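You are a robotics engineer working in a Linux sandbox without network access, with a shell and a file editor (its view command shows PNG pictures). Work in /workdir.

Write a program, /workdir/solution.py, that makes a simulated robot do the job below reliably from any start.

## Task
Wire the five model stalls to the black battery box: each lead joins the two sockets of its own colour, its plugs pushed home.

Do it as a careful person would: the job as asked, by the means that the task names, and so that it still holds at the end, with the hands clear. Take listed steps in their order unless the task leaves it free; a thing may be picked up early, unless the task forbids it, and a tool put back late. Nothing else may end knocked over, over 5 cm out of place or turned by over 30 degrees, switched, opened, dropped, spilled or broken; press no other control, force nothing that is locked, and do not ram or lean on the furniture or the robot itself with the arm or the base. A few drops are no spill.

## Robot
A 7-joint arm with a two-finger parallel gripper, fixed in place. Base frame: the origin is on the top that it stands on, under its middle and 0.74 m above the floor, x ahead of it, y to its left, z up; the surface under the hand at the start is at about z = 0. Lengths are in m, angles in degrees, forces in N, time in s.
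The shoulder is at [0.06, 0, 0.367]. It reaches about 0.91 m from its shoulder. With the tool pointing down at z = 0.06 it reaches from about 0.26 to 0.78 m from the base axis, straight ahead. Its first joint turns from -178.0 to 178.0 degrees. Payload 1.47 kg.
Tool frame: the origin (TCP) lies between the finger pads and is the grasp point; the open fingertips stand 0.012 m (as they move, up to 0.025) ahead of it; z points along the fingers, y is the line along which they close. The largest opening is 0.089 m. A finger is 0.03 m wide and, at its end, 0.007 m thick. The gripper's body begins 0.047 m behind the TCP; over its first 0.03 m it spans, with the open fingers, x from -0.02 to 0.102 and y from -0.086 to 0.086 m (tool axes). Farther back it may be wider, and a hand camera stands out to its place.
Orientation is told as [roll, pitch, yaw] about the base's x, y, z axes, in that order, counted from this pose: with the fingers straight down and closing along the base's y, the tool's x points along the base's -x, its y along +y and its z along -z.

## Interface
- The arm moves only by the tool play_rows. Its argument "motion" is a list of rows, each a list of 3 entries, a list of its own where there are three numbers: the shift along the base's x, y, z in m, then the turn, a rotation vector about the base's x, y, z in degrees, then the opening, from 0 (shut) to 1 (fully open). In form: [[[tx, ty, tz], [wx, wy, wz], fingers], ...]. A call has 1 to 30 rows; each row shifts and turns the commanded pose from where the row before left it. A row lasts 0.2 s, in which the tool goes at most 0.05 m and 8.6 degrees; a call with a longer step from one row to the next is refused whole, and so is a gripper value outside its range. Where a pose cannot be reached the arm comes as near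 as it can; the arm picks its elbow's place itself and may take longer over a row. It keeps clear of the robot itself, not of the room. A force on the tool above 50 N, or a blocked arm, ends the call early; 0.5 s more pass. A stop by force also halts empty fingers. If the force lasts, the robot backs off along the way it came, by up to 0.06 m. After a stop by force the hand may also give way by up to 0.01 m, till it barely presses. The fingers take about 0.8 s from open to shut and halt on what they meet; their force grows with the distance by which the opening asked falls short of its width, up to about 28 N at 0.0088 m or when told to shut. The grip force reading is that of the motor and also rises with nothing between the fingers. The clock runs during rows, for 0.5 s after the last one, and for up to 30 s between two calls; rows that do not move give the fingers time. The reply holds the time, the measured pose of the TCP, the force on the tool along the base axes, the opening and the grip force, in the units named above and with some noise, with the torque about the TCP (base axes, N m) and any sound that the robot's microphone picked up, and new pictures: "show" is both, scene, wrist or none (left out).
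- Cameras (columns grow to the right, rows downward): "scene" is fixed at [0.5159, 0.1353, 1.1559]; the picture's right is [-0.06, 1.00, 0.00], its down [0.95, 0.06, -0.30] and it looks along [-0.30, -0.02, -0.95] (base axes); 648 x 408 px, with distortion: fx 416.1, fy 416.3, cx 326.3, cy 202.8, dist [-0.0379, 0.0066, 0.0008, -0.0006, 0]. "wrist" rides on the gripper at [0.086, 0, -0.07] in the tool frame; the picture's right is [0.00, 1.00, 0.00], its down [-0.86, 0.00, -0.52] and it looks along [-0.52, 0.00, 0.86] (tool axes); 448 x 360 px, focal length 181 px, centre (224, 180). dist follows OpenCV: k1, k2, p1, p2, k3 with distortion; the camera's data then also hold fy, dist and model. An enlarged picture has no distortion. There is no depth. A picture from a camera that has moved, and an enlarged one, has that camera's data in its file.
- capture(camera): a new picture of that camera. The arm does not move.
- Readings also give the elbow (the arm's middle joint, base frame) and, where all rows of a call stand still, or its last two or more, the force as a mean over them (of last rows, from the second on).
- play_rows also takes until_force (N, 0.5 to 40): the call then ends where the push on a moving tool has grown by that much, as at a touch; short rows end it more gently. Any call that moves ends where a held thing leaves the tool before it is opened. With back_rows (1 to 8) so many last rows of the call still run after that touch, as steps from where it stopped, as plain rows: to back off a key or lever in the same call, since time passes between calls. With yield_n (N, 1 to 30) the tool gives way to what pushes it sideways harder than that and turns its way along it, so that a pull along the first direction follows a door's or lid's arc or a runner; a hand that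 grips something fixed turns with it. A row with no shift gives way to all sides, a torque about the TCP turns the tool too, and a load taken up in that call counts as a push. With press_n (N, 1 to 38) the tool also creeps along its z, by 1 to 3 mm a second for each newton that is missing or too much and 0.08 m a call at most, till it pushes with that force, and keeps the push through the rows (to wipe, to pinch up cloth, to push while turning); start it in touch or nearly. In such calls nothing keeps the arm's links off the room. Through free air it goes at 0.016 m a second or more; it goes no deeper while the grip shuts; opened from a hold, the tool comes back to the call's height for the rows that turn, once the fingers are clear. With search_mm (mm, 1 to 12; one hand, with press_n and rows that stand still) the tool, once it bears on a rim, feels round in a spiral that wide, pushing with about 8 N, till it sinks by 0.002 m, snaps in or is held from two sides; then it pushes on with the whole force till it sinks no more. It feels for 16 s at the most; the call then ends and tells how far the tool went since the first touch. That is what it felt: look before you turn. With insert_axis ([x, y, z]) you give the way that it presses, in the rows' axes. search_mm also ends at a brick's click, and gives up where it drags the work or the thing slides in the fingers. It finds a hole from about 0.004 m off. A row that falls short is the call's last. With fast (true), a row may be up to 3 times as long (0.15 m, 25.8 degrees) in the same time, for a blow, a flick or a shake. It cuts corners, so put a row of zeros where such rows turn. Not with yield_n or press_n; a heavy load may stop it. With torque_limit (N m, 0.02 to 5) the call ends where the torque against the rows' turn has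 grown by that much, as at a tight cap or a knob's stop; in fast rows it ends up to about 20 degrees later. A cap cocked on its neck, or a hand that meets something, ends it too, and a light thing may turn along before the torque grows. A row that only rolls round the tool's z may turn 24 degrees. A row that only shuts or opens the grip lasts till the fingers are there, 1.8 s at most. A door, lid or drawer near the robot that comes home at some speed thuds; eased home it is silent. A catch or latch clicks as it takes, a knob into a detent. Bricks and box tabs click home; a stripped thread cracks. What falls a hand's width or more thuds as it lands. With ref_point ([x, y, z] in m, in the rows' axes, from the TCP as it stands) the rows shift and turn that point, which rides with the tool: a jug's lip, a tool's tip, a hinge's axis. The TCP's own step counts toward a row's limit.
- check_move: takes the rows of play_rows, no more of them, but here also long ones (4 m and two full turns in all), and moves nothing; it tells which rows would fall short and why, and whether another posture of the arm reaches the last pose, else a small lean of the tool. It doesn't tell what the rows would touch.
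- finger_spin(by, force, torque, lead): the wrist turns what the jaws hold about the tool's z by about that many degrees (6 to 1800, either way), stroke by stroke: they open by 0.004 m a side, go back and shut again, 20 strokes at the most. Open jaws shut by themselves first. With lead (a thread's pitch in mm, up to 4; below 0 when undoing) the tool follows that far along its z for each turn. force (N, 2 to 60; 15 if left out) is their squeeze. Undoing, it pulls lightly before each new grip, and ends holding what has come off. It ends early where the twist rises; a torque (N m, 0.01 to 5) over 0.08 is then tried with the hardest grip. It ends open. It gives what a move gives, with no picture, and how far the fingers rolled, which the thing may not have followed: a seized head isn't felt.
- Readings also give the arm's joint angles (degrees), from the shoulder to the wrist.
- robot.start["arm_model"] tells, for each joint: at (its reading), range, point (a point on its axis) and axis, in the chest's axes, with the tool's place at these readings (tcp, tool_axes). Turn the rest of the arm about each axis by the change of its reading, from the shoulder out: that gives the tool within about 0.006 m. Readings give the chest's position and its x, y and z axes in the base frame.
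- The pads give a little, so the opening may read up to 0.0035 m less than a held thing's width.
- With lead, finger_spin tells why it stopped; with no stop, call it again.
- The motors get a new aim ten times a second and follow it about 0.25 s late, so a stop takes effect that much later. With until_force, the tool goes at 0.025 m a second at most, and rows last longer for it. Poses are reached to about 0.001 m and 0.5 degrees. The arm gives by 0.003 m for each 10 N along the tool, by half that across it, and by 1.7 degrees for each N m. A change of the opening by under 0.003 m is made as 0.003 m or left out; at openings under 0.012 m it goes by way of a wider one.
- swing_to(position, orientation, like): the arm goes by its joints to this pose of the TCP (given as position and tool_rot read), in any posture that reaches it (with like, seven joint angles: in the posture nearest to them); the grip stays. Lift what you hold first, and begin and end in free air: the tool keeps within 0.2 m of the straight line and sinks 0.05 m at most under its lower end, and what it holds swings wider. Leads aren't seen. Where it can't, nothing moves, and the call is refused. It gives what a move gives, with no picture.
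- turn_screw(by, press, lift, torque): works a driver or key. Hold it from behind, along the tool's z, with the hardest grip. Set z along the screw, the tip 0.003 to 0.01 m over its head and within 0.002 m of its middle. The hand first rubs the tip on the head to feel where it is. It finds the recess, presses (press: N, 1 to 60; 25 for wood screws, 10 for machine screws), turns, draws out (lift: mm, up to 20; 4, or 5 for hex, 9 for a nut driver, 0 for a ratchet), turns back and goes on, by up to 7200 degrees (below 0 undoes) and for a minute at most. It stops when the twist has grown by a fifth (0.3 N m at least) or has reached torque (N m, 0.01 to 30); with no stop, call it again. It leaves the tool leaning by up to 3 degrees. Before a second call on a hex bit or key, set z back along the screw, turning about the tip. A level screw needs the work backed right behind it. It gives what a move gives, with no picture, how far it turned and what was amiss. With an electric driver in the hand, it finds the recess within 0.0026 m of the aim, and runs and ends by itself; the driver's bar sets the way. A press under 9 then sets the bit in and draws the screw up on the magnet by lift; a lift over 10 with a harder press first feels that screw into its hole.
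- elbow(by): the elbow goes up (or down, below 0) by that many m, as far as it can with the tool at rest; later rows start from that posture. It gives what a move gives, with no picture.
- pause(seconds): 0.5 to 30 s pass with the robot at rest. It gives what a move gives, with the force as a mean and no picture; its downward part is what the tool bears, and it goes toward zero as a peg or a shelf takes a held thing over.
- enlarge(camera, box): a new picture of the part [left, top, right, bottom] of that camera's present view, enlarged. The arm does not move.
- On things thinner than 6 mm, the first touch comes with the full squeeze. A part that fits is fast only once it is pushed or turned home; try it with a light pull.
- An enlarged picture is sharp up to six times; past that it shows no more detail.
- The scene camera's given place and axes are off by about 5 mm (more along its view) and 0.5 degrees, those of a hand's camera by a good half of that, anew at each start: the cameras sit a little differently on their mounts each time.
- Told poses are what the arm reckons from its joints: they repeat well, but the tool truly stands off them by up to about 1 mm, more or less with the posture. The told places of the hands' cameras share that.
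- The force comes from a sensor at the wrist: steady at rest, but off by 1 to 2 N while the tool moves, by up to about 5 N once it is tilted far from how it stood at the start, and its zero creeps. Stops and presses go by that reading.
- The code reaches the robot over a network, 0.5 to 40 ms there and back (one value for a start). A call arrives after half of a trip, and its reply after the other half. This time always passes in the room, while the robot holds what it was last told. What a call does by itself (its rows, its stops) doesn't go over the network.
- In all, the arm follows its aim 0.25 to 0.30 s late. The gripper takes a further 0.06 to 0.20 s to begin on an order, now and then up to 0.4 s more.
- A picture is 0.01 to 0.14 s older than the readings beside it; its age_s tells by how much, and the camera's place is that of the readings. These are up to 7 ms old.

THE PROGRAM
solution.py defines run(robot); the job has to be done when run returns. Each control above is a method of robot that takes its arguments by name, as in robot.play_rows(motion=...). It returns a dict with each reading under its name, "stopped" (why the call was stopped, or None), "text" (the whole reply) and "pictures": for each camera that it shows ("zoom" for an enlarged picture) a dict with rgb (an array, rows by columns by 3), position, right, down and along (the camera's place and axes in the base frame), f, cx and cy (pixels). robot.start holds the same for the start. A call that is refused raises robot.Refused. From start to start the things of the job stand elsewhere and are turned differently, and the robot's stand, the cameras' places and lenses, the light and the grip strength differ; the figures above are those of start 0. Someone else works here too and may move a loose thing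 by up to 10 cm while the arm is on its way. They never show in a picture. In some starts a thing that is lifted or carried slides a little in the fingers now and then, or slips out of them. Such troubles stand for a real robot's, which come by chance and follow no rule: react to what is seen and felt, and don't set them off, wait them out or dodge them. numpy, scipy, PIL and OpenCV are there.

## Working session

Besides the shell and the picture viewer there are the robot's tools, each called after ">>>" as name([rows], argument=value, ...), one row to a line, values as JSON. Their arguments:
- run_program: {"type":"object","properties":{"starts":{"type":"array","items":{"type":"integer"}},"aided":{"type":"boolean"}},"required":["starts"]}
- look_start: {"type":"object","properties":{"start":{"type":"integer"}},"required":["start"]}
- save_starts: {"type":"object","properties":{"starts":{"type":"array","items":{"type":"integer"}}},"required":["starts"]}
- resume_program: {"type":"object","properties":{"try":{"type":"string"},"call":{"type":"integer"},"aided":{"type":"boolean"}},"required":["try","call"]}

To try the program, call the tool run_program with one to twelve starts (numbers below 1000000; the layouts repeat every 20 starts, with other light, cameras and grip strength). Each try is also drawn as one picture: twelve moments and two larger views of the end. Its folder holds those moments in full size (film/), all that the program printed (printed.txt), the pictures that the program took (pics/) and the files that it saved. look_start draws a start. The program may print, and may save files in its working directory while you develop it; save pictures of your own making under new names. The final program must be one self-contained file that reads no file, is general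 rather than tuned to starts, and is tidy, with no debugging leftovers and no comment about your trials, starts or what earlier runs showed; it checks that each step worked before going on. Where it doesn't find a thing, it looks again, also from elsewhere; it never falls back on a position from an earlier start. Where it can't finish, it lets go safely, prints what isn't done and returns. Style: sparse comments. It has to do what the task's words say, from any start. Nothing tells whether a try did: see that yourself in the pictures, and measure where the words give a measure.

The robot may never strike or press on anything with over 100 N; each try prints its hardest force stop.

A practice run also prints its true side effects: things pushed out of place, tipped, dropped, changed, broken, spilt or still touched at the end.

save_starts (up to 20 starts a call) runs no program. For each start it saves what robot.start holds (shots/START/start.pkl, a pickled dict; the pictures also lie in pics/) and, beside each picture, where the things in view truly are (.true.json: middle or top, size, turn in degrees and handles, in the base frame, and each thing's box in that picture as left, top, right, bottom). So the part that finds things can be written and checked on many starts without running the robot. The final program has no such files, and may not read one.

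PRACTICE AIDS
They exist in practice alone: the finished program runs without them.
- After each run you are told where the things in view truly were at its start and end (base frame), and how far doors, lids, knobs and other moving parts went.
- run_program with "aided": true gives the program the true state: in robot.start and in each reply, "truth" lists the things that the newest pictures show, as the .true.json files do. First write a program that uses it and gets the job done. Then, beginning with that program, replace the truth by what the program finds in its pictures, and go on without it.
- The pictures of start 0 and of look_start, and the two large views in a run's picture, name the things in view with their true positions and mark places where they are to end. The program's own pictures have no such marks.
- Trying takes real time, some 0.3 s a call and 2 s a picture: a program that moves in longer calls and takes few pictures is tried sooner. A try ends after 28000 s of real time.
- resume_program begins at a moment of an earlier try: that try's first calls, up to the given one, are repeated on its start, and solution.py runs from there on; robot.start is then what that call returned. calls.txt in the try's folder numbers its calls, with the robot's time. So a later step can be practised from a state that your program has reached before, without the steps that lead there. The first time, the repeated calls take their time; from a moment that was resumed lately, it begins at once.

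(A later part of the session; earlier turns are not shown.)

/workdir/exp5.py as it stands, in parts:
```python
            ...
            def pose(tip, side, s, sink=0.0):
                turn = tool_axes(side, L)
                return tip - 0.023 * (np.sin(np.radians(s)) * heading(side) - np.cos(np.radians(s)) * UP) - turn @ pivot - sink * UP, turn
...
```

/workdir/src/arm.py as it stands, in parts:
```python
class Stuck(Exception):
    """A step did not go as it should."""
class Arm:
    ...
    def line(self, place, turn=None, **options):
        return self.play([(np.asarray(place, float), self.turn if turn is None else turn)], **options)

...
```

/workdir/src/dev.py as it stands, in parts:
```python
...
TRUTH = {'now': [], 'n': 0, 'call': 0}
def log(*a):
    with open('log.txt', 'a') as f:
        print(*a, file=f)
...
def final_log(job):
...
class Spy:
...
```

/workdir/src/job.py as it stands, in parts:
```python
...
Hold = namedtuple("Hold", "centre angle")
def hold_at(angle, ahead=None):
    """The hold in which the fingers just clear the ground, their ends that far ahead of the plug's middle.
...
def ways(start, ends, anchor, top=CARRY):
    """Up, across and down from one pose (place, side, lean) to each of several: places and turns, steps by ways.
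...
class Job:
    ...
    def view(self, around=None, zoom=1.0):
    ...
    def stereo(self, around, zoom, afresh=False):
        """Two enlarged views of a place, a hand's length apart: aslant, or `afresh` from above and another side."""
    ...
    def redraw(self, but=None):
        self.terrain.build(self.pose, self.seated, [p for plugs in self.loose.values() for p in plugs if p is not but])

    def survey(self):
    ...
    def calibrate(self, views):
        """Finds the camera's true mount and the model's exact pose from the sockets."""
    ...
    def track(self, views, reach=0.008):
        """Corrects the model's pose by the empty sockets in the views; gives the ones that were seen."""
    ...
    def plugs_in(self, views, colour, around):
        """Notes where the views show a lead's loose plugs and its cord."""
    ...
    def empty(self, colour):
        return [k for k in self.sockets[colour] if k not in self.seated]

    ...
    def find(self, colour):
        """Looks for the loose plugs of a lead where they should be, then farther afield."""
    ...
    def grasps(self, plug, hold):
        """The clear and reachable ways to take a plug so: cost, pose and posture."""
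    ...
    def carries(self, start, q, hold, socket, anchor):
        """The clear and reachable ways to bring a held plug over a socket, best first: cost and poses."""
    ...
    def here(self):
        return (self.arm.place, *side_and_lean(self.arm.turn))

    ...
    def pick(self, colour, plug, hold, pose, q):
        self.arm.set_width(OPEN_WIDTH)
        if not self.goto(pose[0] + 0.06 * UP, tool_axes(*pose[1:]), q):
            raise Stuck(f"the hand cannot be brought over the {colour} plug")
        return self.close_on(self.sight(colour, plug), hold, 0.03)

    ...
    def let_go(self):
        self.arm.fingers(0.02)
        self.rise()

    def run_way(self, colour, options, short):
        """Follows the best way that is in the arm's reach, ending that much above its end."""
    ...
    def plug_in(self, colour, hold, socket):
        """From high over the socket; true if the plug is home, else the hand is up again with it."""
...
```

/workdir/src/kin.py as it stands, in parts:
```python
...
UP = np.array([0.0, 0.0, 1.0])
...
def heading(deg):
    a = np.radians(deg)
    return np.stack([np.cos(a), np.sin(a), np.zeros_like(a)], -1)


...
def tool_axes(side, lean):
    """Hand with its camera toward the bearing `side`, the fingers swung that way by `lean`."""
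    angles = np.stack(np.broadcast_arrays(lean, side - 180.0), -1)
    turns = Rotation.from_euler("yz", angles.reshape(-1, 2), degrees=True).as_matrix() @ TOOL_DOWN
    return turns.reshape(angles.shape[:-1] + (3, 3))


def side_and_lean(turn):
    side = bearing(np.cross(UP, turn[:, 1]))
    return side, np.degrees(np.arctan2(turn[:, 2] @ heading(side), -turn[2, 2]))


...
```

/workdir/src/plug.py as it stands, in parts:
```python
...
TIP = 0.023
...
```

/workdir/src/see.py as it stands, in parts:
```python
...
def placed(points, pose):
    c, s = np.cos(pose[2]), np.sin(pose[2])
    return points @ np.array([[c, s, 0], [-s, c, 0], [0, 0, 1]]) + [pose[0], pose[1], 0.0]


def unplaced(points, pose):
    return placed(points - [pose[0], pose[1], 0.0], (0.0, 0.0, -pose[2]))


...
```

```bash
cd /workdir; sed -n 330,600p src/job.py; cat src/dev.py; cat exp5.py; cat build.py; cat devlib.py
```

```text
        bend = np.tile(np.arange(-75.0, 76.0, 15.0), len(spots))
        spots = np.repeat(spots, 11, 0)
        axes = heading(bearing(spots - other) + bend)
        places, sides, leans = hand_pose(work, spots, axes)
        turns = tool_axes(sides, leans)
        hard, soft = np.reshape([terrain.sink(self.open_hand[::5], p, t) for p, t in zip(places, turns)], (-1, 2)).T
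        turned = wrap(bearing(np.sign(hold.angle) * axes) - start[1])
        slack = np.clip(0.25 - np.linalg.norm((spots - other)[:, :2], axis=1), 0, 1)
        cost = (10 * soft + 2 * np.linalg.norm(spots - start[0], axis=1) + (turned / 200) ** 2 + (bend / 50) ** 2
                + (slack / 0.05) ** 2)
        keep = [k for k in np.argsort(cost) if hard[k] < 0.0005][:300]
        ready_sides, ready, ready_cost = self.clear_sides(work, socket)
        if not keep or not len(ready):
            return []
        ready_q, strain = kin.postures(ready, tool_axes(ready_sides, -work.angle))
        laid_q, laid_strain = kin.postures(places[keep], turns[keep])
        wind = np.degrees(laid_q[..., 6, None] - ready_q[..., 6].ravel())
        onward = (0.5 * (strain + 2 * ready_cost).ravel() + (wind / 150) ** 2).min(2)
        cost[keep] += (0.5 * laid_strain + onward).min(0)
        keep = np.tile(sorted(keep, key=lambda k: cost[k])[:40], 2)
        cost, turned = cost[keep], turned[keep]
        turned[len(keep) // 2:] -= np.copysign(360, turned[len(keep) // 2:])
        cost[len(keep) // 2:] += 2
        ends, _, leans = hand_pose(hold, spots[keep], axes[keep])
        way = whole = ways(start, (ends, start[1] + turned, leans), self.anchor(colour))
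        if hold.angle > 0:
            share = np.linspace(0, 1, 4)[:, None]
            whole = (np.r_[way[0], ends + share[..., None] * (places[keep] - ends)],
                     np.r_[way[1], tool_axes(sides[keep], leans + share * (90 - work.angle - leans))])
        cost += 0.3 * kin.track(self.arm.q, *whole)[1]
        cost += [np.inf if terrain.sink(self.open_hand, p, t)[0] > 0.002 else 0 for p, t in zip(ends, way[1][-1])]
        log('shifts', work.angle, [(spots[keep][k].round(3), int(bearing(axes[keep][k])), int(bend[keep][k]), int(turned[k]), round(cost[k], 1)) for k in np.argsort(cost)[:1]])  # DEV
        return [(cost[k], list(zip(way[0][:, k], way[1][:, k]))) for k in np.argsort(cost) if np.isfinite(cost[k])]

    def direct_plan(self, plug, socket, anchor, most):
        """The cheapest grasp, up to that cost, from which the plug goes straight to the socket."""
        best = None
        for angle in DIRECT:
            hold, extra = hold_at(angle), (angle - WORK) / 15
            for cost, pose, q in self.grasps(plug, hold) if extra + 1 < most else []:
                if cost + extra + 1 < most:
                    for more, _ in self.carries(pose, q, hold, socket, anchor)[:1]:
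                        if cost + extra + more < most:
                            best, most = (hold, pose, q), cost + extra + more
        log('direct', most)  # DEV
        return best

    def shifting_plan(self, plug):
        """The cheapest grasp from above."""
        plans = []
        for angle in FROM_ABOVE:
            extra = abs(angle - 75) / 60
            if not plans or min(plan[0] for plan in plans) > extra + 0.5:
                aheads = (0.009, 0.0, -0.009) if abs(angle) == 90 else (np.copysign(0.009, 90 - abs(angle)), 0.0)
                holds = [hold_at(angle, ahead) for ahead in aheads]
                plans += [(cost + extra + n, hold, pose, q) for n, hold in enumerate(holds)
                          for cost, pose, q in self.grasps(plug, hold)]
        return min(plans, key=lambda plan: plan[0])[1:] if plans else None

    # Handling

    def here(self):
        return (self.arm.place, *side_and_lean(self.arm.turn))

    def sight(self, colour, plug, zoom=2.5, rise=0.0005):
        """The plug's pose from one close view, its slope taken as known and its height as known to `rise`."""
        view = self.view(plug.centre, zoom)
        patch = Patch(view, view.tints[colour], self.usable(view, colour), plug.centre)
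        seen = fit_plug([patch], plug.centre, plug.axis, (0.02, 0.02, rise, 1.0, 0.01), (0.006, 0.003, 0.0012))
        log('sight', ((seen.centre - plug.centre) * 1000).round(1), round(wrap(bearing(seen.axis) - bearing(plug.axis))), round(seen.match, 2), plug_error(colour, seen))  # DEV
        if seen.match < 0.4:
            raise Stuck(f"the {colour} plug is no longer where it was seen")
        return seen

    def close_on(self, plug, hold, over):
        """Comes down on a plug from that height, feels for the ground and shuts; gives the hold it got."""
        arm = self.arm
        place, side, lean = hand_pose(hold, plug.centre, plug.axis)
        turn = tool_axes(side, lean)
        hard = self.terrain.sink(self.open_hand, place, turn)[0]
        if hard > 0.004:
            raise Stuck("there is no room round the plug")
        low = place + max(hard, 0) * UP
        if not arm.play([(low + z * UP, turn) for z in sorted({over, min(over, 0.007)})[::-1]], step=0.015):
            raise Stuck("the hand was stopped over the plug")
        touched = not arm.line(low - 0.003 * UP, step=0.002, until_force=3)
        arm.line(arm.place + 0.0008 * UP if touched else low)
        log('touch', touched, ((arm.tcp - place) * 1000).round(1))  # DEV
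        if not 0.0095 < arm.fingers(0.0) < 0.0135:
            raise Stuck("the fingers missed the plug")
        short = arm.tcp[2] - place[2]
        return hold._replace(centre=hold.centre - short * turn[2]) if short > 0.002 else hold

    def pick(self, colour, plug, hold, pose, q):
        self.arm.set_width(OPEN_WIDTH)
        if not self.goto(pose[0] + 0.06 * UP, tool_axes(*pose[1:]), q):
            raise Stuck(f"the hand cannot be brought over the {colour} plug")
        return self.close_on(self.sight(colour, plug), hold, 0.03)

    def regrip(self, colour, hold, work):
        """Sets the plug down and, with the fingers kept close beside it, tilts the hand to the hold `work`."""
        arm = self.arm
        axis = heading(side_and_lean(arm.turn)[0])
        plug = Plug(arm.place + arm.turn @ hold.centre, axis * np.sign(hold.angle), 1.0)
        plug.centre[2] = self.terrain.at(self.terrain.ground, plug.centre) + 0.006
        self.expected[colour] = plug.centre
        if not arm.line(arm.place - 0.014 * UP, step=0.002, until_force=2.5):
            arm.line(arm.place + 0.0005 * UP)
        if hold.angle < 0:
            raise Stuck(f"the {colour} plug was laid down to be taken the other way round")
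        arm.fingers(0.0132)
        poses = [hand_pose(hold_at(a, 0.015 * np.sin(np.radians(a)) - 0.002), plug.centre + 0.001 * UP, axis)
                 for a in np.linspace(min(hold.angle, 90), work.angle, 6)]
        if not arm.play([(place, tool_axes(side, lean)) for place, side, lean in poses]):
            raise Stuck("the hand was stopped as it tilted")
        held_log(self, colour, 'tilted')  # DEV
        seen = self.sight(colour, plug, 3.0, 0.02)
        shift = seen.centre - plug.centre
        if abs(wrap(bearing(seen.axis) - bearing(axis))) > 17 or np.linalg.norm(shift) > 0.013:
            raise Stuck(f"the {colour} plug sprang away")
        seen = self.sight(colour, plug, 3.0)
        arm.set_width(0.0165)
        return self.close_on(plug._replace(centre=plug.centre + (seen.centre - plug.centre) @ axis * axis), work, 0.002)

    def let_go(self):
        self.arm.fingers(0.02)
        self.rise()

    def run_way(self, colour, options, short):
        """Follows the best way that is in the arm's reach, ending that much above its end."""
        arm = self.arm
        for k in sorted({*range(4), *range(4, 24, 3)}):
            if k < len(options) and arm.in_reach(options[k][1]):
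                *poses, (place, turn) = options[k][1]
                done = arm.play(poses + [(place + short * UP, turn)] if short else poses)
                if arm.opening < 0.009:
                    self.expected[colour] = arm.tcp * [1, 1, 0]
                    raise Stuck(f"the {colour} plug slipped out of the fingers")
                if not done:
                    raise Stuck("the arm was stopped on its way")
                return True
        return False

    def push_home(self, touch):
        """Feels the pin into the hole and pushes till the plug has snapped in and goes no farther."""
        arm = self.arm
        arm.heard = ""
        arm.line(touch - 0.006 * UP, step=0.002, until_force=6)
        log('contact', ((arm.tcp - touch) * 1000).round(1), arm.heard)  # DEV
        if arm.tcp[2] > touch[2] - 0.0025:
            reply = arm.still(10, press_n=10, search_mm=5, insert_axis=[0, 0, -1])
            arm.rebase()
            log('search', ((arm.tcp - touch) * 1000).round(1), arm.heard, str(reply["stopped"])[:90])  # DEV
        force = 16
        while force < 40:
            before, snapped = arm.tcp[2], "snap" in arm.heard
            arm.line(np.array([*arm.place[:2], touch[2] - 0.014 - force / 4000]), step=0.001, until_force=force)
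            arm.rebase()
            log('push', force, ((arm.tcp - touch) * 1000).round(1), arm.heard)  # DEV
            if snapped and before - arm.tcp[2] < 0.0007:
                return True
            force += 2 if "snap" in arm.heard else 10
        return "snap" in arm.heard

    def plug_in(self, colour, hold, socket):
        """From high over the socket; true if the plug is home, else the hand is up again with it."""
        arm = self.arm
        sights = self.track([self.view(self.holes()[socket], 1.6)])
        held_log(self, colour, 'high')  # DEV
        side = side_and_lean(arm.turn)[0]
        if not arm.line(over_socket(hold, self.holes()[socket], side, 0.05)):
            raise Stuck("the hand was stopped over the socket")
        self.track([self.view(self.holes()[socket], 1.6)])
        touch = over_socket(hold, self.holes()[socket], side, 0.0)
        if not arm.play([(touch + 0.02 * UP, arm.turn), (touch + 0.007 * UP, arm.turn)], step=0.015):
            raise Stuck("the hand was stopped over the socket")
        held_log(self, colour, 'prepush')  # DEV
        home = self.push_home(touch)
        held_log(self, colour, 'pushed')  # DEV
        if not home:
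            arm.line(touch + 0.03 * UP, step=0.004)
        return home

    def step(self, colour, tries):
        """Takes one loose plug of a lead to its socket."""
        plugs = sorted(self.find(colour), key=lambda p: np.linalg.norm(p.centre[:2] - self.pose[:2]))
        plug, holes, anchor = plugs[0], self.holes(), self.anchor(colour)
        other = anchor if anchor is not None else plugs[1].centre if plugs[1:] else plug.centre - 0.1 * plug.axis
        # The first plug lies well for any socket, so it goes to the one that is hemmed in more.
        socket = min(self.empty(colour), key=lambda k: 0.1 * (abs(SLOTS[k % 5]) == 2) + 0.1 * np.linalg.norm(holes[k] - other))
        self.redraw(but=plug)
        plan = self.direct_plan(plug, socket, anchor, 7.0 + 4 * tries)
        ready = plan is not None
        plan = plan or self.shifting_plan(plug)
        if plan is None:
            raise Stuck(f"the {colour} plug lies out of the fingers' reach")
        log('plan', socket, ready, plan[0].angle, np.degrees(plan[2]).round())  # DEV
        hold = self.pick(colour, plug, *plan)
        held_log(self, colour, 'gripped')  # DEV
        for _ in range(3):
            if ready and self.run_way(colour, self.carries(self.here(), self.arm.q, hold, socket, anchor), 0):
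                if self.plug_in(colour, hold, socket):
                    self.seated.add(socket)
                    self.loose[colour] = []
                    away = other - holes[socket]
                    self.expected[colour] = holes[socket] + away * min(1, 0.25 / np.linalg.norm(away))
                    return
                print(f"the {colour} plug did not go home")
            options = []
            for work in map(hold_at, (WORK, 42.0)):
                if not options or options[0][0] > 5:
                    more = self.shifts(colour, hold, work, socket, other)
                    if more and (not options or more[0][0] + 1 < options[0][0]):
                        options, chosen = more, work
            if not self.run_way(colour, options, 0.01):
                break
            ready, hold = True, self.regrip(colour, hold, chosen)
            held_log(self, colour, 'regripped')  # DEV
        raise Stuck(f"the arm finds no way with the {colour} plug")

    def order(self):
        """Board by board, the lead nearest to the model first, so that none is dragged over another."""
        across = {c: unplaced(self.expected[c], self.pose)[1] if c in self.expected else 1.0 for c in COLOURS}
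        crowd = {c: sum(y * across[c] > 0 for y in across.values()) for c in COLOURS}
        return sorted(COLOURS, key=lambda c: (crowd[c], abs(across[c])))

    def work(self):
        self.calibrate(self.survey())
        for board in sorted(self.terrain.boards, key=lambda b: -b[:, 1].mean()):
            middle = np.array([*board.mean(0), 0.0])
            for afresh in (False, True):
                views = self.stereo(middle, 1.6, afresh)
                for colour in COLOURS:
                    if len(self.loose[colour]) < 2:
                        self.plugs_in(views, colour, middle)
                here = [c for c in self.expected if np.linalg.norm(self.expected[c] - middle) < 0.2]
                if len(here) >= round(cv2.contourArea(np.float32(board)) / 0.025):
                    break
        for colour in self.order():
            tries = 0
            while self.empty(colour) and tries < 4:
                log('=====', colour, self.arm.state['time'])  # DEV
                try:
                    self.step(colour, tries)
                except Stuck as trouble:
                    tries += 1
                    print(trouble)
                    log('STUCK', trouble)  # DEV
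                self.let_go()


def run(robot):
    robot = Spy(robot)  # DEV
    job = Job(robot)
    job.work()
    job.stereo(np.array([*job.pose[:2], 0]), 1.8)  # DEV
    final_log(job)  # DEV
    print("seated", len(job.seated))


import pickle, time
np.set_printoptions(precision=4, suppress=True, linewidth=220, legacy='1.25') if np.__version__ >= '2' else np.set_printoptions(precision=4, suppress=True, linewidth=220)
TRUTH = {'now': [], 'n': 0, 'call': 0}
def log(*a):
    with open('log.txt', 'a') as f:
        print(*a, file=f)
def true_plugs(colour):
    out = []
    for t in TRUTH['now']:
        if t['name'] == colour + ' plug':
            tilt = np.radians(t['tilt']); ax = -np.cos(tilt) * UP + np.sin(tilt) * heading(t['yaw'] - 90.0)
            out.append((np.array(t['centre']) + 0.001 * ax, ax))
    return out
def plug_error(colour, p):
    T = true_plugs(colour)
    if not T: return ''
    c, ax = min(T, key=lambda t: np.linalg.norm(t[0] - p.centre))
    return f'err{((p.centre - c) * 1000).round(1)}mm {np.degrees(np.arccos(np.clip(abs(ax @ p.axis), -1, 1))):.0f}deg'
def held_log(job, colour, tag):
    a = job.arm
    job.view(a.tcp + a.axes @ np.array([-0.005, 0, 0.028]), 4.0)
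    T = true_plugs(colour)
    if T:
        c, ax = min(T, key=lambda t: np.linalg.norm(t[0] - a.tcp)); ax = ax @ a.axes
        if ax[0] < 0 and ax[2] < 0: c = c - 0.002 * (a.axes @ ax); ax = -ax
        log('  held', tag, ((c - a.tcp) @ a.axes * 1000).round(1), round(np.degrees(np.arctan2(ax[0], ax[2]))), 'world', c.round(4), 'pic', TRUTH['n'] - 1)
def final_log(job):
    T = [t for t in TRUTH['now'] if t['name'].endswith(' plug')]
    out = []
    for c in COLOURS:
        for k in job.sockets[c]:
            h = job.holes()[k]; d = [np.array(t['centre']) - h for t in T if t['name'].startswith(c)]
            d = min(d, key=lambda x: np.linalg.norm(x[:2])) if d else None
            out.append(f"{c}{k}:" + ('?' if d is None else f"{(d[2] - 0.014) * 1000:.0f}" if np.linalg.norm(d[:2]) < 0.005 else 'OUT'))
    log('FINAL', *out, 'cpu', round(time.process_time()))
class Spy:
    def __init__(self, robot):
        self.r = robot; self.start = self.last = robot.start; self.Refused = robot.Refused
    def __getattr__(self, name):
        def call(**kw):
            TRUTH['call'] += 1
            try:
                d = getattr(self.r, name)(**kw)
            except self.Refused as e:
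                log('  #', TRUTH['call'], name, 'REFUSED', str(e)[:200]); raise
            if name == 'check_move':
                if d.get('would fall short'): log('  # check', str(d.get('would fall short'))[:200])
            elif name in ('capture', 'enlarge'):
                pic = dict(list(d['pictures'].values())[0]); TRUTH['now'] = d.get('truth') or []
                e = self.last; pic.update(tcp=np.array(e['position']), R=Rotation.from_euler('xyz', e['tool_rot'], degrees=True).as_matrix() @ TOOL_DOWN, opening=e['opening'], truth=d.get('truth'))
                pickle.dump(pic, open(f"v{TRUTH['n']:03d}.pkl", 'wb')); log('  # pic', TRUTH['n']); TRUTH['n'] += 1
            else:
                self.last = d
                opts = {k: v for k, v in kw.items() if k in ('until_force', 'press_n')}
                log('  #', TRUTH['call'], name[:5], opts or '', d['time'], d['position'], np.round(d['joint angles']).astype(int), d['opening'], d['ft_force'], d.get('heard') or '', (d['stopped'] or '')[:90])
            return d
        return call

VARS = [(60, 0.004, 0.0, -42, 12), (75, 0.0, 0.0118, -45, 8), (75, 0.0, 0.0, -45, 20), (90, 0.0, 0.0118, -48, 10), (60, 0.004, 0.0115, -42, 6), (75, 0.0, 0.0121, -45, 4)]
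def run(robot):
    robot = Spy(robot)
    job = Job(robot); arm = job.arm
    job.calibrate(job.survey())
    board = min(job.terrain.boards, key=lambda b: b[:, 1].mean())
    middle = np.array([*board.mean(0), 0.0])
    views = job.stereo(middle, 1.6)
    for c in ('yellow', 'green'): job.plugs_in(views, c, middle)
    job.step('yellow', 0); job.let_go()
    first = int(abs(job.pose[0]) * 1e4) % 6
    fingers = arm.fingers
    for n in range(3):
        a0, ahead, width, L, N = VARS[(first + n) % 6]
        log('VAR', a0, ahead, width, L, N)
        try:
            plug = job.find('yellow')[0]
            job.redraw(but=plug)
            hold = hold_at(a0, ahead)
            g = job.grasps(plug, hold)
            if not g: log('RES no grasp'); continue
            arm.fingers = lambda w: fingers(w or width)
            hold = job.pick('yellow', plug, hold, *g[0][1:])
            arm.fingers = fingers
            arm.still(3)
            log('RES grip', arm.opening, arm.state['finger_force'])
            held_log(job, 'yellow', 'gripped')
            side0 = side_and_lean(arm.turn)[0]
            pivot = hold.centre - 0.002 * np.array([np.sin(np.radians(a0)), 0, np.cos(np.radians(a0))])
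            def pose(tip, side, s, sink=0.0):
                turn = tool_axes(side, L)
                return tip - 0.023 * (np.sin(np.radians(s)) * heading(side) - np.cos(np.radians(s)) * UP) - turn @ pivot - sink * UP, turn
            best = None
            for p in grid(plug.centre[:2] - 0.1, plug.centre[:2] + 0.101, 0.02, 0).reshape(-1, 3):
                z = job.terrain.at(job.terrain.hard, p + np.vstack([[0, 0, 0], 0.015 * heading(np.arange(0., 360, 45))]))
                if np.ptp(z) > 0 or z[0] > 0.015 or np.linalg.norm((p - job.anchor('yellow'))[:2]) > 0.27: continue
                tip = p + (z[0] + 0.002) * UP
                for d in range(-60, 61, 15):
                    cost = np.linalg.norm(p[:2] - plug.centre[:2]) * 10 + abs(d) / 60
                    if best and cost > best[0]: continue
                    if all(job.terrain.sink(job.shut_hand, *pose(tip, side0 + d, s, 0.002))[0] < -0.002 for s in (a0 + L, 20 + L)):
                        pl, tu = pose(tip, side0 + d, a0 + L)
                        cost += 0.3 * arm.kin.track(arm.q, np.array([[lifted(arm.place, 0.1)], [lifted(pl, 0.1)], [pl]]), np.array([[arm.turn], [tu], [tu]]))[1][0]
                        if not best or cost < best[0]: best = (cost, tip, side0 + d)
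            if best is None or not np.isfinite(best[0]): log('RES no spot'); job.let_go(); continue
            _, tip, side = best
            pl, tu = pose(tip, side, a0 + L)
            log('RES spot', tip.round(3), round(side), round(best[0], 1))
            arm.play([(lifted(arm.place, 0.09), arm.turn), (lifted(pl, 0.09), tu), (pl + 0.007 * UP, tu)])
            held_log(job, 'yellow', 'over')
            arm.line(pl - 0.006 * UP, step=0.002, until_force=2)
            log('RES touch', ((arm.tcp - pl) * 1000).round(1))
            tip = tip + (arm.tcp - pl) * UP
            for s in np.linspace(a0 + L, 20 + L, 5):
                arm.line(*pose(tip, side, s, N / 4300), step=0.002)
                f = np.array(arm.state['ft_force'])
                log('RES s', round(s), 'a', round(s - L), 'F', round(f @ heading(side), 1), f[2])
                held_log(job, 'yellow', 'arc')
            arm.line(arm.place + 0.008 * UP)
            arm.fingers(0.0)
            held_log(job, 'yellow', 'done')
            job.expected['yellow'] = tip
            job.let_go()
        except Stuck as e:
            arm.fingers = fingers
            log('RES stuck', e); job.let_go()
import sys
final='final' in sys.argv
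names=open('order.txt').read().split()
s=''.join(open(f'src/{n}.py').read() for n in names)
if final: s=''.join(l for l in s.splitlines(True) if '# DEV' not in l)
else: s+=open('src/dev.py').read()
for a in sys.argv[1:]:
    if a.endswith('.py'): s+=open(a).read()
open('solution.py','w').write(s); compile(s,'solution.py','exec'); print(len(s.splitlines()),'lines')
import pickle,glob,sys,time
src=''.join(open(f'src/{n}.py').read() for n in open('order.txt').read().split())
exec(compile(src,'all','exec'))
log=lambda *a:None
plug_error=lambda *a:''
np.set_printoptions(precision=4,suppress=True,linewidth=170)
def L(f): return pickle.load(open(f,'rb'))
def V(f,mount=np.zeros(6)):
    p=L(f); v=View(p,p['tcp'],p['R'],p['opening'],mount); v.truth=p.get('truth'); return v
PAL={'white':(255,255,255),'red':(0,0,255),'yellow':(0,255,255),'green':(0,255,0),'blue':(255,60,0)}
def tintpic(v):
    o=sum(v.tints[c][...,None]*np.array(PAL[c]) for c in COLOURS)+(1-v.clear)[...,None]*np.array([80,0,80])
    return np.uint8(np.clip(o,0,255))
def sheet(ims,cols,name='v/a.png'):
    ims=list(ims)
    h=max(i.shape[0] for i in ims); w=max(i.shape[1] for i in ims)
    M=np.zeros((-(-len(ims)//cols)*h,cols*w,3),np.uint8)
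    for k,i in enumerate(ims): M[k//cols*h:k//cols*h+i.shape[0],k%cols*w:k%cols*w+i.shape[1]]=i
    cv2.imwrite(name,M)
```

View /workdir/start0/pics/000_scene.png

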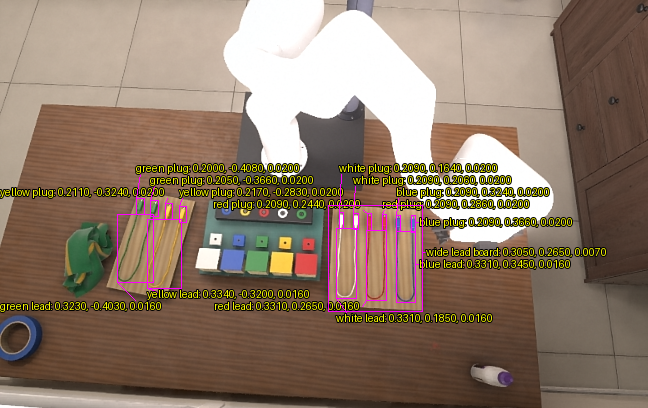

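```bash
cd /workdir; ls runs | tail -30 | tr '\n' ' '; cat sh.py; grep -h "held" runs/014_start*/log.txt | head -30; grep -h "RES\|VAR\|held" runs/015_start0/log.txt | head -60
```

```text
007_start12 007_start19 007_start27 007_start4 008_start0 009_start0 010_start0 011_start0 011_start12 011_start4 012_start4 013_start4 014_start0 014_start1 014_start10 014_start12 014_start2 014_start3 014_start4 014_start5 014_start6 014_start7 014_start8 014_start9 015_start0 015_start3 015_start4 015_start5 015_start7 015_start9 import sys,pickle,cv2,numpy as np
r=sys.argv[1]; ims=[]
for k in sys.argv[2:]:
    im=pickle.load(open(f'runs/{r}/v{int(k):03d}.pkl','rb'))['rgb'][...,::-1].copy()
    cv2.putText(im,k,(4,18),0,.6,(0,255,255),2); ims.append(im)
cols=3 if len(ims)>4 else 2
h,w=ims[0].shape[:2]; M=np.zeros((-(-len(ims)//cols)*h,cols*w,3),np.uint8)
for k,i in enumerate(ims): M[k//cols*h:k//cols*h+h,k%cols*w:k%cols*w+w]=cv2.resize(i,(w,h))
cv2.imwrite('v/a.png',M)
  held gripped [-7.7 -0.3 27.7] 30 world [ 0.215  -0.2839  0.02  ] pic 13
  held high [-7.9  0.3 27.4] 31 world [ 0.205 -0.102  0.17 ] pic 15
  held prepush [-7.3 -0.1 27.1] 31 world [ 0.206 -0.102  0.071] pic 17
  held pushed [-7.3  0.3 27.5] 30 world [ 0.205 -0.102  0.055] pic 18
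  held gripped [-8.1 -0.4 21.7] 75 world [ 0.2821 -0.2855  0.02  ] pic 22
  held tilted [-13.8  -0.5  16. ] 22 world [ 0.1104 -0.3448  0.0079] pic 23
  held regripped [-7.5  0.2 25.8] 33 world [ 0.1094 -0.3438  0.0101] pic 26
  held high [-8.4 -0.2 25.9] 34 world [0.284  0.0109 0.172 ] pic 28
  held gripped [-7.6 -0.6 27.4] 30 world [ 0.204  -0.3679  0.02  ] pic 47
  held high [-7.8  0.3 26.6] 30 world [ 0.285 -0.049  0.17 ] pic 49
  held gripped [-7.8 -0.3 27.5] 30 world [0.208 0.164 0.02 ] pic 60
  held high [-7.7 -0.5 27.7] 31 world [0.204 0.001 0.17 ] pic 62
  held prepush [-7.6  0.4 27.5] 31 world [0.204 0.001 0.071] pic 64
  held pushed [-10.6   0.   21.9] 32 world [0.205 0.002 0.055] pic 65
  held tilted [-12.8   0.   10.6] 6 world [0.1126 0.4188 0.0106] pic 66
  held gripped [-8.1 -0.7 27.1] 30 world [0.207 0.244 0.02 ] pic 80
  held high [-7.6  0.2 27.7] 36 world [ 0.2041 -0.049   0.169 ] pic 82
  held prepush [-7.2 -0.2 27.1] 36 world [ 0.2051 -0.048   0.071 ] pic 84
  held pushed [-7.1 -0.3 27.2] 37 world [ 0.2051 -0.0479  0.043 ] pic 85
  held tilted [-8.6  0.8 25.9] 29 world [0.0303 0.5127 0.006 ] pic 86
  held regripped [-9.1  0.  25.9] 29 world [0.0302 0.5116 0.006 ] pic 89
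  held high [-8.4  0.2 26.2] 31 world [ 0.205 -0.051  0.171] pic 91
  held prepush [-8.6 -0.2 26.6] 31 world [ 0.204 -0.05   0.072] pic 93
  held pushed [-8.9 -0.1 26. ] 30 world [ 0.205 -0.05   0.045] pic 94
  held tilted [-7.  -0.2 25.9] 11 world [0.0312 0.5116 0.0097] pic 95
  held regripped [-4.   0.3 25.1] 7 world [0.0313 0.5105 0.0106] pic 98
  held high [-2.3 -0.1 24.4] 50 world [ 0.2093 -0.0468  0.1701] pic 100
  held prepush [-3.2 -0.2 24. ] 50 world [ 0.2083 -0.0458  0.0721] pic 102
  held pushed [-3.4 -0.6 25.1] 46 world [ 0.2082 -0.0468  0.043 ] pic 103
  held tilted [ 2.2 -0.6 23.9] -18 world [0.0024 0.4873 0.0173] pic 104
  held gripped [-8.  -0.2 27. ] 30 world [ 0.216  -0.2839  0.02  ] pic 11
  held high [-8.1  0.2 27.5] 34 world [ 0.203  -0.1021  0.17  ] pic 13
  held prepush [-7.7 -0.1 27.1] 34 world [ 0.204  -0.1031  0.071 ] pic 15
  # 43 play_ {'press_n': 10} 65.1 [0.2142, -0.1187, 0.0796] [  3  13 -45 158  28  46  -2] 0.012 [0.7, 0.3, -0.3]  stopped in row 10: it sank and bears again, or is held from two sides; the commanded pose 
search [ 1.6  1.7 -4.6]  stopped in row 10: it sank and bears again, or is held from two sides; the commanded pose 
  held pushed [-7.5  0.7 27.1] 32 world [ 0.205 -0.102  0.055] pic 16
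VAR 75 0.0 0.0121 -45 4
RES grip 0.012 0.9
  held gripped [ 1.   0.2 24.2] 75 world [ 0.2842 -0.2845  0.02  ] pic 20
RES no spot
VAR 60 0.004 0.0 -42 12
RES grip 0.012 28.2
  held gripped [-3.9 -0.2 25.5] 59 world [ 0.2842 -0.2855  0.02  ] pic 24
RES no spot
VAR 75 0.0 0.0118 -45 8
RES grip 0.012 1.0
  held gripped [ 0.6 -0.  24.1] 74 world [ 0.2842 -0.2845  0.02  ] pic 28
RES no spot
```

```bash
cd /workdir
python3 - <<'E'
import pickle
p=pickle.load(open('runs/014_start0/v017.pkl','rb'))
for t in p['truth']: print(t)
E
cat rep.py
```

```text
{'name': 'red lead', 'centre': [0.331, 0.265, 0.016], 'corners': [[0.232, 0.286, 0.02], [0.232, 0.244, 0.02], [0.414, 0.246, 0.016], [0.414, 0.278, 0.016]], 'top_z': 0.02}
{'name': 'red plug', 'centre': [0.209, 0.286, 0.02], 'size': [0.012, 0.012, 0.048], 'yaw': -90.0, 'tilt': 90, 'foot_top_z': [0.014, 0.026]}
{'name': 'red plug', 'centre': [0.209, 0.244, 0.02], 'size': [0.012, 0.012, 0.048], 'yaw': -90.0, 'tilt': 90, 'foot_top_z': [0.014, 0.026]}
{'name': 'yellow lead', 'centre': [0.322, -0.153, 0.073], 'corners': [[0.205, -0.101, 0.095], [0.3, -0.275, 0.025], [0.383, -0.186, 0.063], [0.358, -0.111, 0.085]], 'top_z': 0.115}
{'name': 'yellow plug', 'centre': [0.206, -0.102, 0.072], 'size': [0.012, 0.012, 0.048], 'yaw': 24.0, 'tilt': 1, 'foot_top_z': [0.048, 0.096]}
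{'name': 'yellow plug', 'centre': [0.28, -0.286, 0.022], 'size': [0.012, 0.012, 0.048], 'yaw': -60.0, 'tilt': 82, 'foot_top_z': [0.013, 0.031]}
{'name': 'green lead', 'centre': [0.323, -0.403, 0.016], 'corners': [[0.222, -0.411, 0.02], [0.403, -0.433, 0.016], [0.409, -0.405, 0.016], [0.228, -0.369, 0.02]], 'top_z': 0.02}
{'name': 'green plug', 'centre': [0.205, -0.366, 0.02], 'size': [0.012, 0.012, 0.048], 'yaw': -98.0, 'tilt': 90, 'foot_top_z': [0.014, 0.026]}
{'name': 'green plug', 'centre': [0.2, -0.408, 0.02], 'size': [0.012, 0.012, 0.048], 'yaw': -98.0, 'tilt': 90, 'foot_top_z': [0.014, 0.026]}
{'name': 'blue lead', 'centre': [0.331, 0.345, 0.016], 'corners': [[0.232, 0.366, 0.02], [0.232, 0.324, 0.02], [0.416, 0.33, 0.016], [0.417, 0.361, 0.016]], 'top_z': 0.02}
{'name': 'blue plug', 'centre': [0.209, 0.366, 0.02], 'size': [0.012, 0.012, 0.048], 'yaw': -90.0, 'tilt': 90, 'foot_top_z': [0.014, 0.026]}
{'name': 'blue plug', 'centre': [0.209, 0.324, 0.02], 'size': [0.012, 0.012, 0.048], 'yaw': -90.0, 'tilt': 90, 'foot_top_z': [0.014, 0.026]}
{'name': 'white lead', 'centre': [0.331, 0.185, 0.016], 'corners': [[0.232, 0.206, 0.02], [0.232, 0.164, 0.02], [0.414, 0.167, 0.016], [0.414, 0.198, 0.016]], 'top_z': 0.02}
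{'name': 'white plug', 'centre': [0.209, 0.206, 0.02], 'size': [0.012, 0.012, 0.048], 'yaw': -90.0, 'tilt': 90, 'foot_top_z': [0.014, 0.026]}
{'name': 'white plug', 'centre': [0.209, 0.164, 0.02], 'size': [0.012, 0.012, 0.048], 'yaw': -90.0, 'tilt': 90, 'foot_top_z': [0.014, 0.026]}
{'name': 'model stall street', 'centre': [0.275, -0.05, 0.04], 'size': [0.33, 0.21, 0.081], 'yaw': -90.0, 'tilt': 0, 'foot_top_z': [0.0, 0.081]}
import sys,glob,re
for d in sorted(glob.glob(f'runs/{sys.argv[1]}_*'),key=lambda d:int(d.split('start')[1])):
    L=open(d+'/log.txt').read().splitlines(); out=[]
    for l in L:
        if l.startswith('====='): out.append('|'+l.split()[1][0].upper())
        elif l.startswith('plan '): w=l.split(); out.append(('d' if w[2]=='True' else 's')+w[3].split('.')[0])
        elif l.startswith('search'): out.append('~')
        elif 'held regripped' in l: out.append('rg')
        elif l.startswith('STUCK'): out.append('!'+' '.join(l.split()[-3:]))
        elif l.startswith('NOTE'): out.append('<'+l[5:]+'>')
        elif 'passed its limit' in l and l.startswith('  #'): out.append('FORCE'+re.search(r'at (\d+) N',l).group(1))
        elif l.startswith('FINAL'): out.append('\n     '+l)
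    print(d[5:],' '.join(out))
```

```bash
cd /workdir; cat > exp6.py <<'E'

VARS = [(75, 0.0, -25, 20, 0.002), (60, 0.0, -25, 20, 0.002), (75, -0.006, -25, 20, 0.003), (75, 0.0, -15, 20, 0.003), (75, -0.003, -35, 15, 0.002), (68, -0.003, -20, 10, 0.003), (85, -0.003, -30, 20, 0.003)]
def pin_axis(a): return np.array([np.sin(np.radians(a)), 0, np.cos(np.radians(a))])
def true_hold(job, colour, tag, sign):
    a = job.arm
    job.view(a.tcp + a.axes @ np.array([0.003, 0, 0.026]), 5.0)
    T = [t for t in TRUTH['now'] if t['name'] == colour + ' plug']
    t = min(T, key=lambda t: np.linalg.norm(np.array(t['centre']) - a.tcp))
    side, lean = side_and_lean(a.axes)
    ang = sign * t['tilt'] - lean
    c = (np.array(t['centre']) - a.tcp) @ a.axes + 0.001 * pin_axis(ang)
    log('  held', tag, (c * 1000).round(1), 'a', round(ang, 1), 'tilt', t['tilt'], 'lean', round(lean, 1), 'world', t['centre'], 'pic', TRUTH['n'] - 1)
    return Hold(c * [1, 0, 1], ang)
def do_plug(job, colour, var):
    arm, terrain = job.arm, job.terrain
    a0, ahead, s_end, a_end, sink = var
    plugs = sorted(job.find(colour), key=lambda p: np.linalg.norm(p.centre[:2] - job.pose[:2]))
    plug, holes, anchor = plugs[0], job.holes(), job.anchor(colour)
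    other = anchor if anchor is not None else plugs[1].centre if plugs[1:] else plug.centre - 0.1 * plug.axis
    socket = min(job.empty(colour), key=lambda k: np.linalg.norm(holes[k] - other))
    job.redraw(but=plug)
    for a in (a0, 75, 85):
        hold = hold_at(a, ahead)
        g = job.grasps(plug, hold)
        if g: break
    else: raise Stuck('no grasp')
    log('VAR', colour, a, ahead, s_end, a_end, sink)
    hold = job.pick(colour, plug, hold, *g[0][1:])
    hold = true_hold(job, colour, 'gripped', 1)
    way = np.sign(unplaced(plug.centre, job.pose)[1])
    tip = placed(np.array([0.07, way * 0.135, 0.0746]), job.pose)
    rel = way * np.arange(45.0, 91.0, 15.0)
    sides = rel + np.degrees(job.pose[2])
    s0 = 12 * np.cos(np.radians(rel)) + 5
    leans = np.maximum(s0 - hold.angle, -72)
    turns = tool_axes(sides, leans)
    ends = tip - turns @ (hold.centre + TIP * pin_axis(hold.angle))
    start = job.here()
    turned = (sides - start[1]) % 360
    turned, ends, leans, turns = np.r_[turned, turned - 360], np.r_[ends, ends], np.r_[leans, leans], np.r_[turns, turns]
    places, tt = ways(start, (ends, start[1] + turned, leans), anchor)
    cost = 0.5 * arm.kin.track(arm.q, places, tt)[1] + (turned / 200) ** 2 + ((np.tile(np.abs(rel), 2) - 60) / 30) ** 2
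    hard = np.array([terrain.sink(job.shut_hand, p, t)[0] for p, t in zip(ends, turns)])
    log('RES station', cost.round(1), hard.round(3))
    cost[hard > 0.002] = np.inf
    options = [(cost[k], list(zip(places[:, k], tt[:, k]))) for k in np.argsort(cost) if np.isfinite(cost[k])]
    if not job.run_way(colour, options, 0.008): raise Stuck('no way to the roof')
    side, L0 = side_and_lean(arm.turn)
    s0 = L0 + hold.angle
    true_hold(job, colour, 'over', 1)
    pl = arm.place - 0.008 * UP
    arm.line(pl - 0.008 * UP, step=0.002, until_force=2)
    log('RES touch', ((arm.tcp - pl) * 1000).round(1), 'side', round(side), 'L0', round(L0), 's0', round(s0))
    tip = tip + (arm.tcp - pl) * UP
    P = hold.centre - 0.002 * pin_axis(hold.angle) + [0, 0, -0.002]
    reach = hold.centre + TIP * pin_axis(hold.angle) - P
    ell = np.linalg.norm(reach)
    for u in np.linspace(0, 1, 6):
        s = s0 + (s_end - s0) * min(1, 2 * u)
        a = hold.angle + (a_end - hold.angle) * u
        turn = tool_axes(side, s - a)
        extra = np.degrees(np.arctan2(reach[0], reach[2])) - hold.angle
        arm.line(tip - turn @ (P + ell * pin_axis(a + extra)) - sink * UP, turn, step=0.002)
        f = np.array(arm.state['ft_force'])
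        log('RES s', round(s), 'a', round(a), 'F', round(f @ heading(side), 1), f[2])
        true_hold(job, colour, 'arc', 1 if s > 0 else -1)
    arm.line(arm.place + 0.012 * UP)
    hold = true_hold(job, colour, 'done', -1)
    if hold.angle > 42: raise Stuck('pivot failed')
    if not job.run_way(colour, job.carries(job.here(), arm.q, hold, socket, anchor), 0): raise Stuck('no way to the socket')
    if not job.plug_in(colour, hold, socket): raise Stuck('not home')
    job.seated.add(socket)
    job.loose[colour] = []
    away = other - holes[socket]
    job.expected[colour] = holes[socket] + away * min(1, 0.25 / np.linalg.norm(away))
def run(robot):
    robot = Spy(robot)
    job = Job(robot); arm = job.arm
    job.calibrate(job.survey())
    board = min(job.terrain.boards, key=lambda b: b[:, 1].mean())
    middle = np.array([*board.mean(0), 0.0])
    views = job.stereo(middle, 1.6)
    for c in ('yellow', 'green'): job.plugs_in(views, c, middle)
    n = int(abs(job.pose[0]) * 1e4)
    for c in ('yellow', 'yellow', 'green', 'green'):
        n += 1
        log('=====', c, arm.state['time'])
        try: do_plug(job, c, VARS[n % 7])
        except Stuck as e: log('STUCK', e)
        job.let_go()
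    job.stereo(np.array([*job.pose[:2], 0]), 1.8)
    final_log(job)
E
python3 build.py exp6.py
```

```text
1361 lines
```

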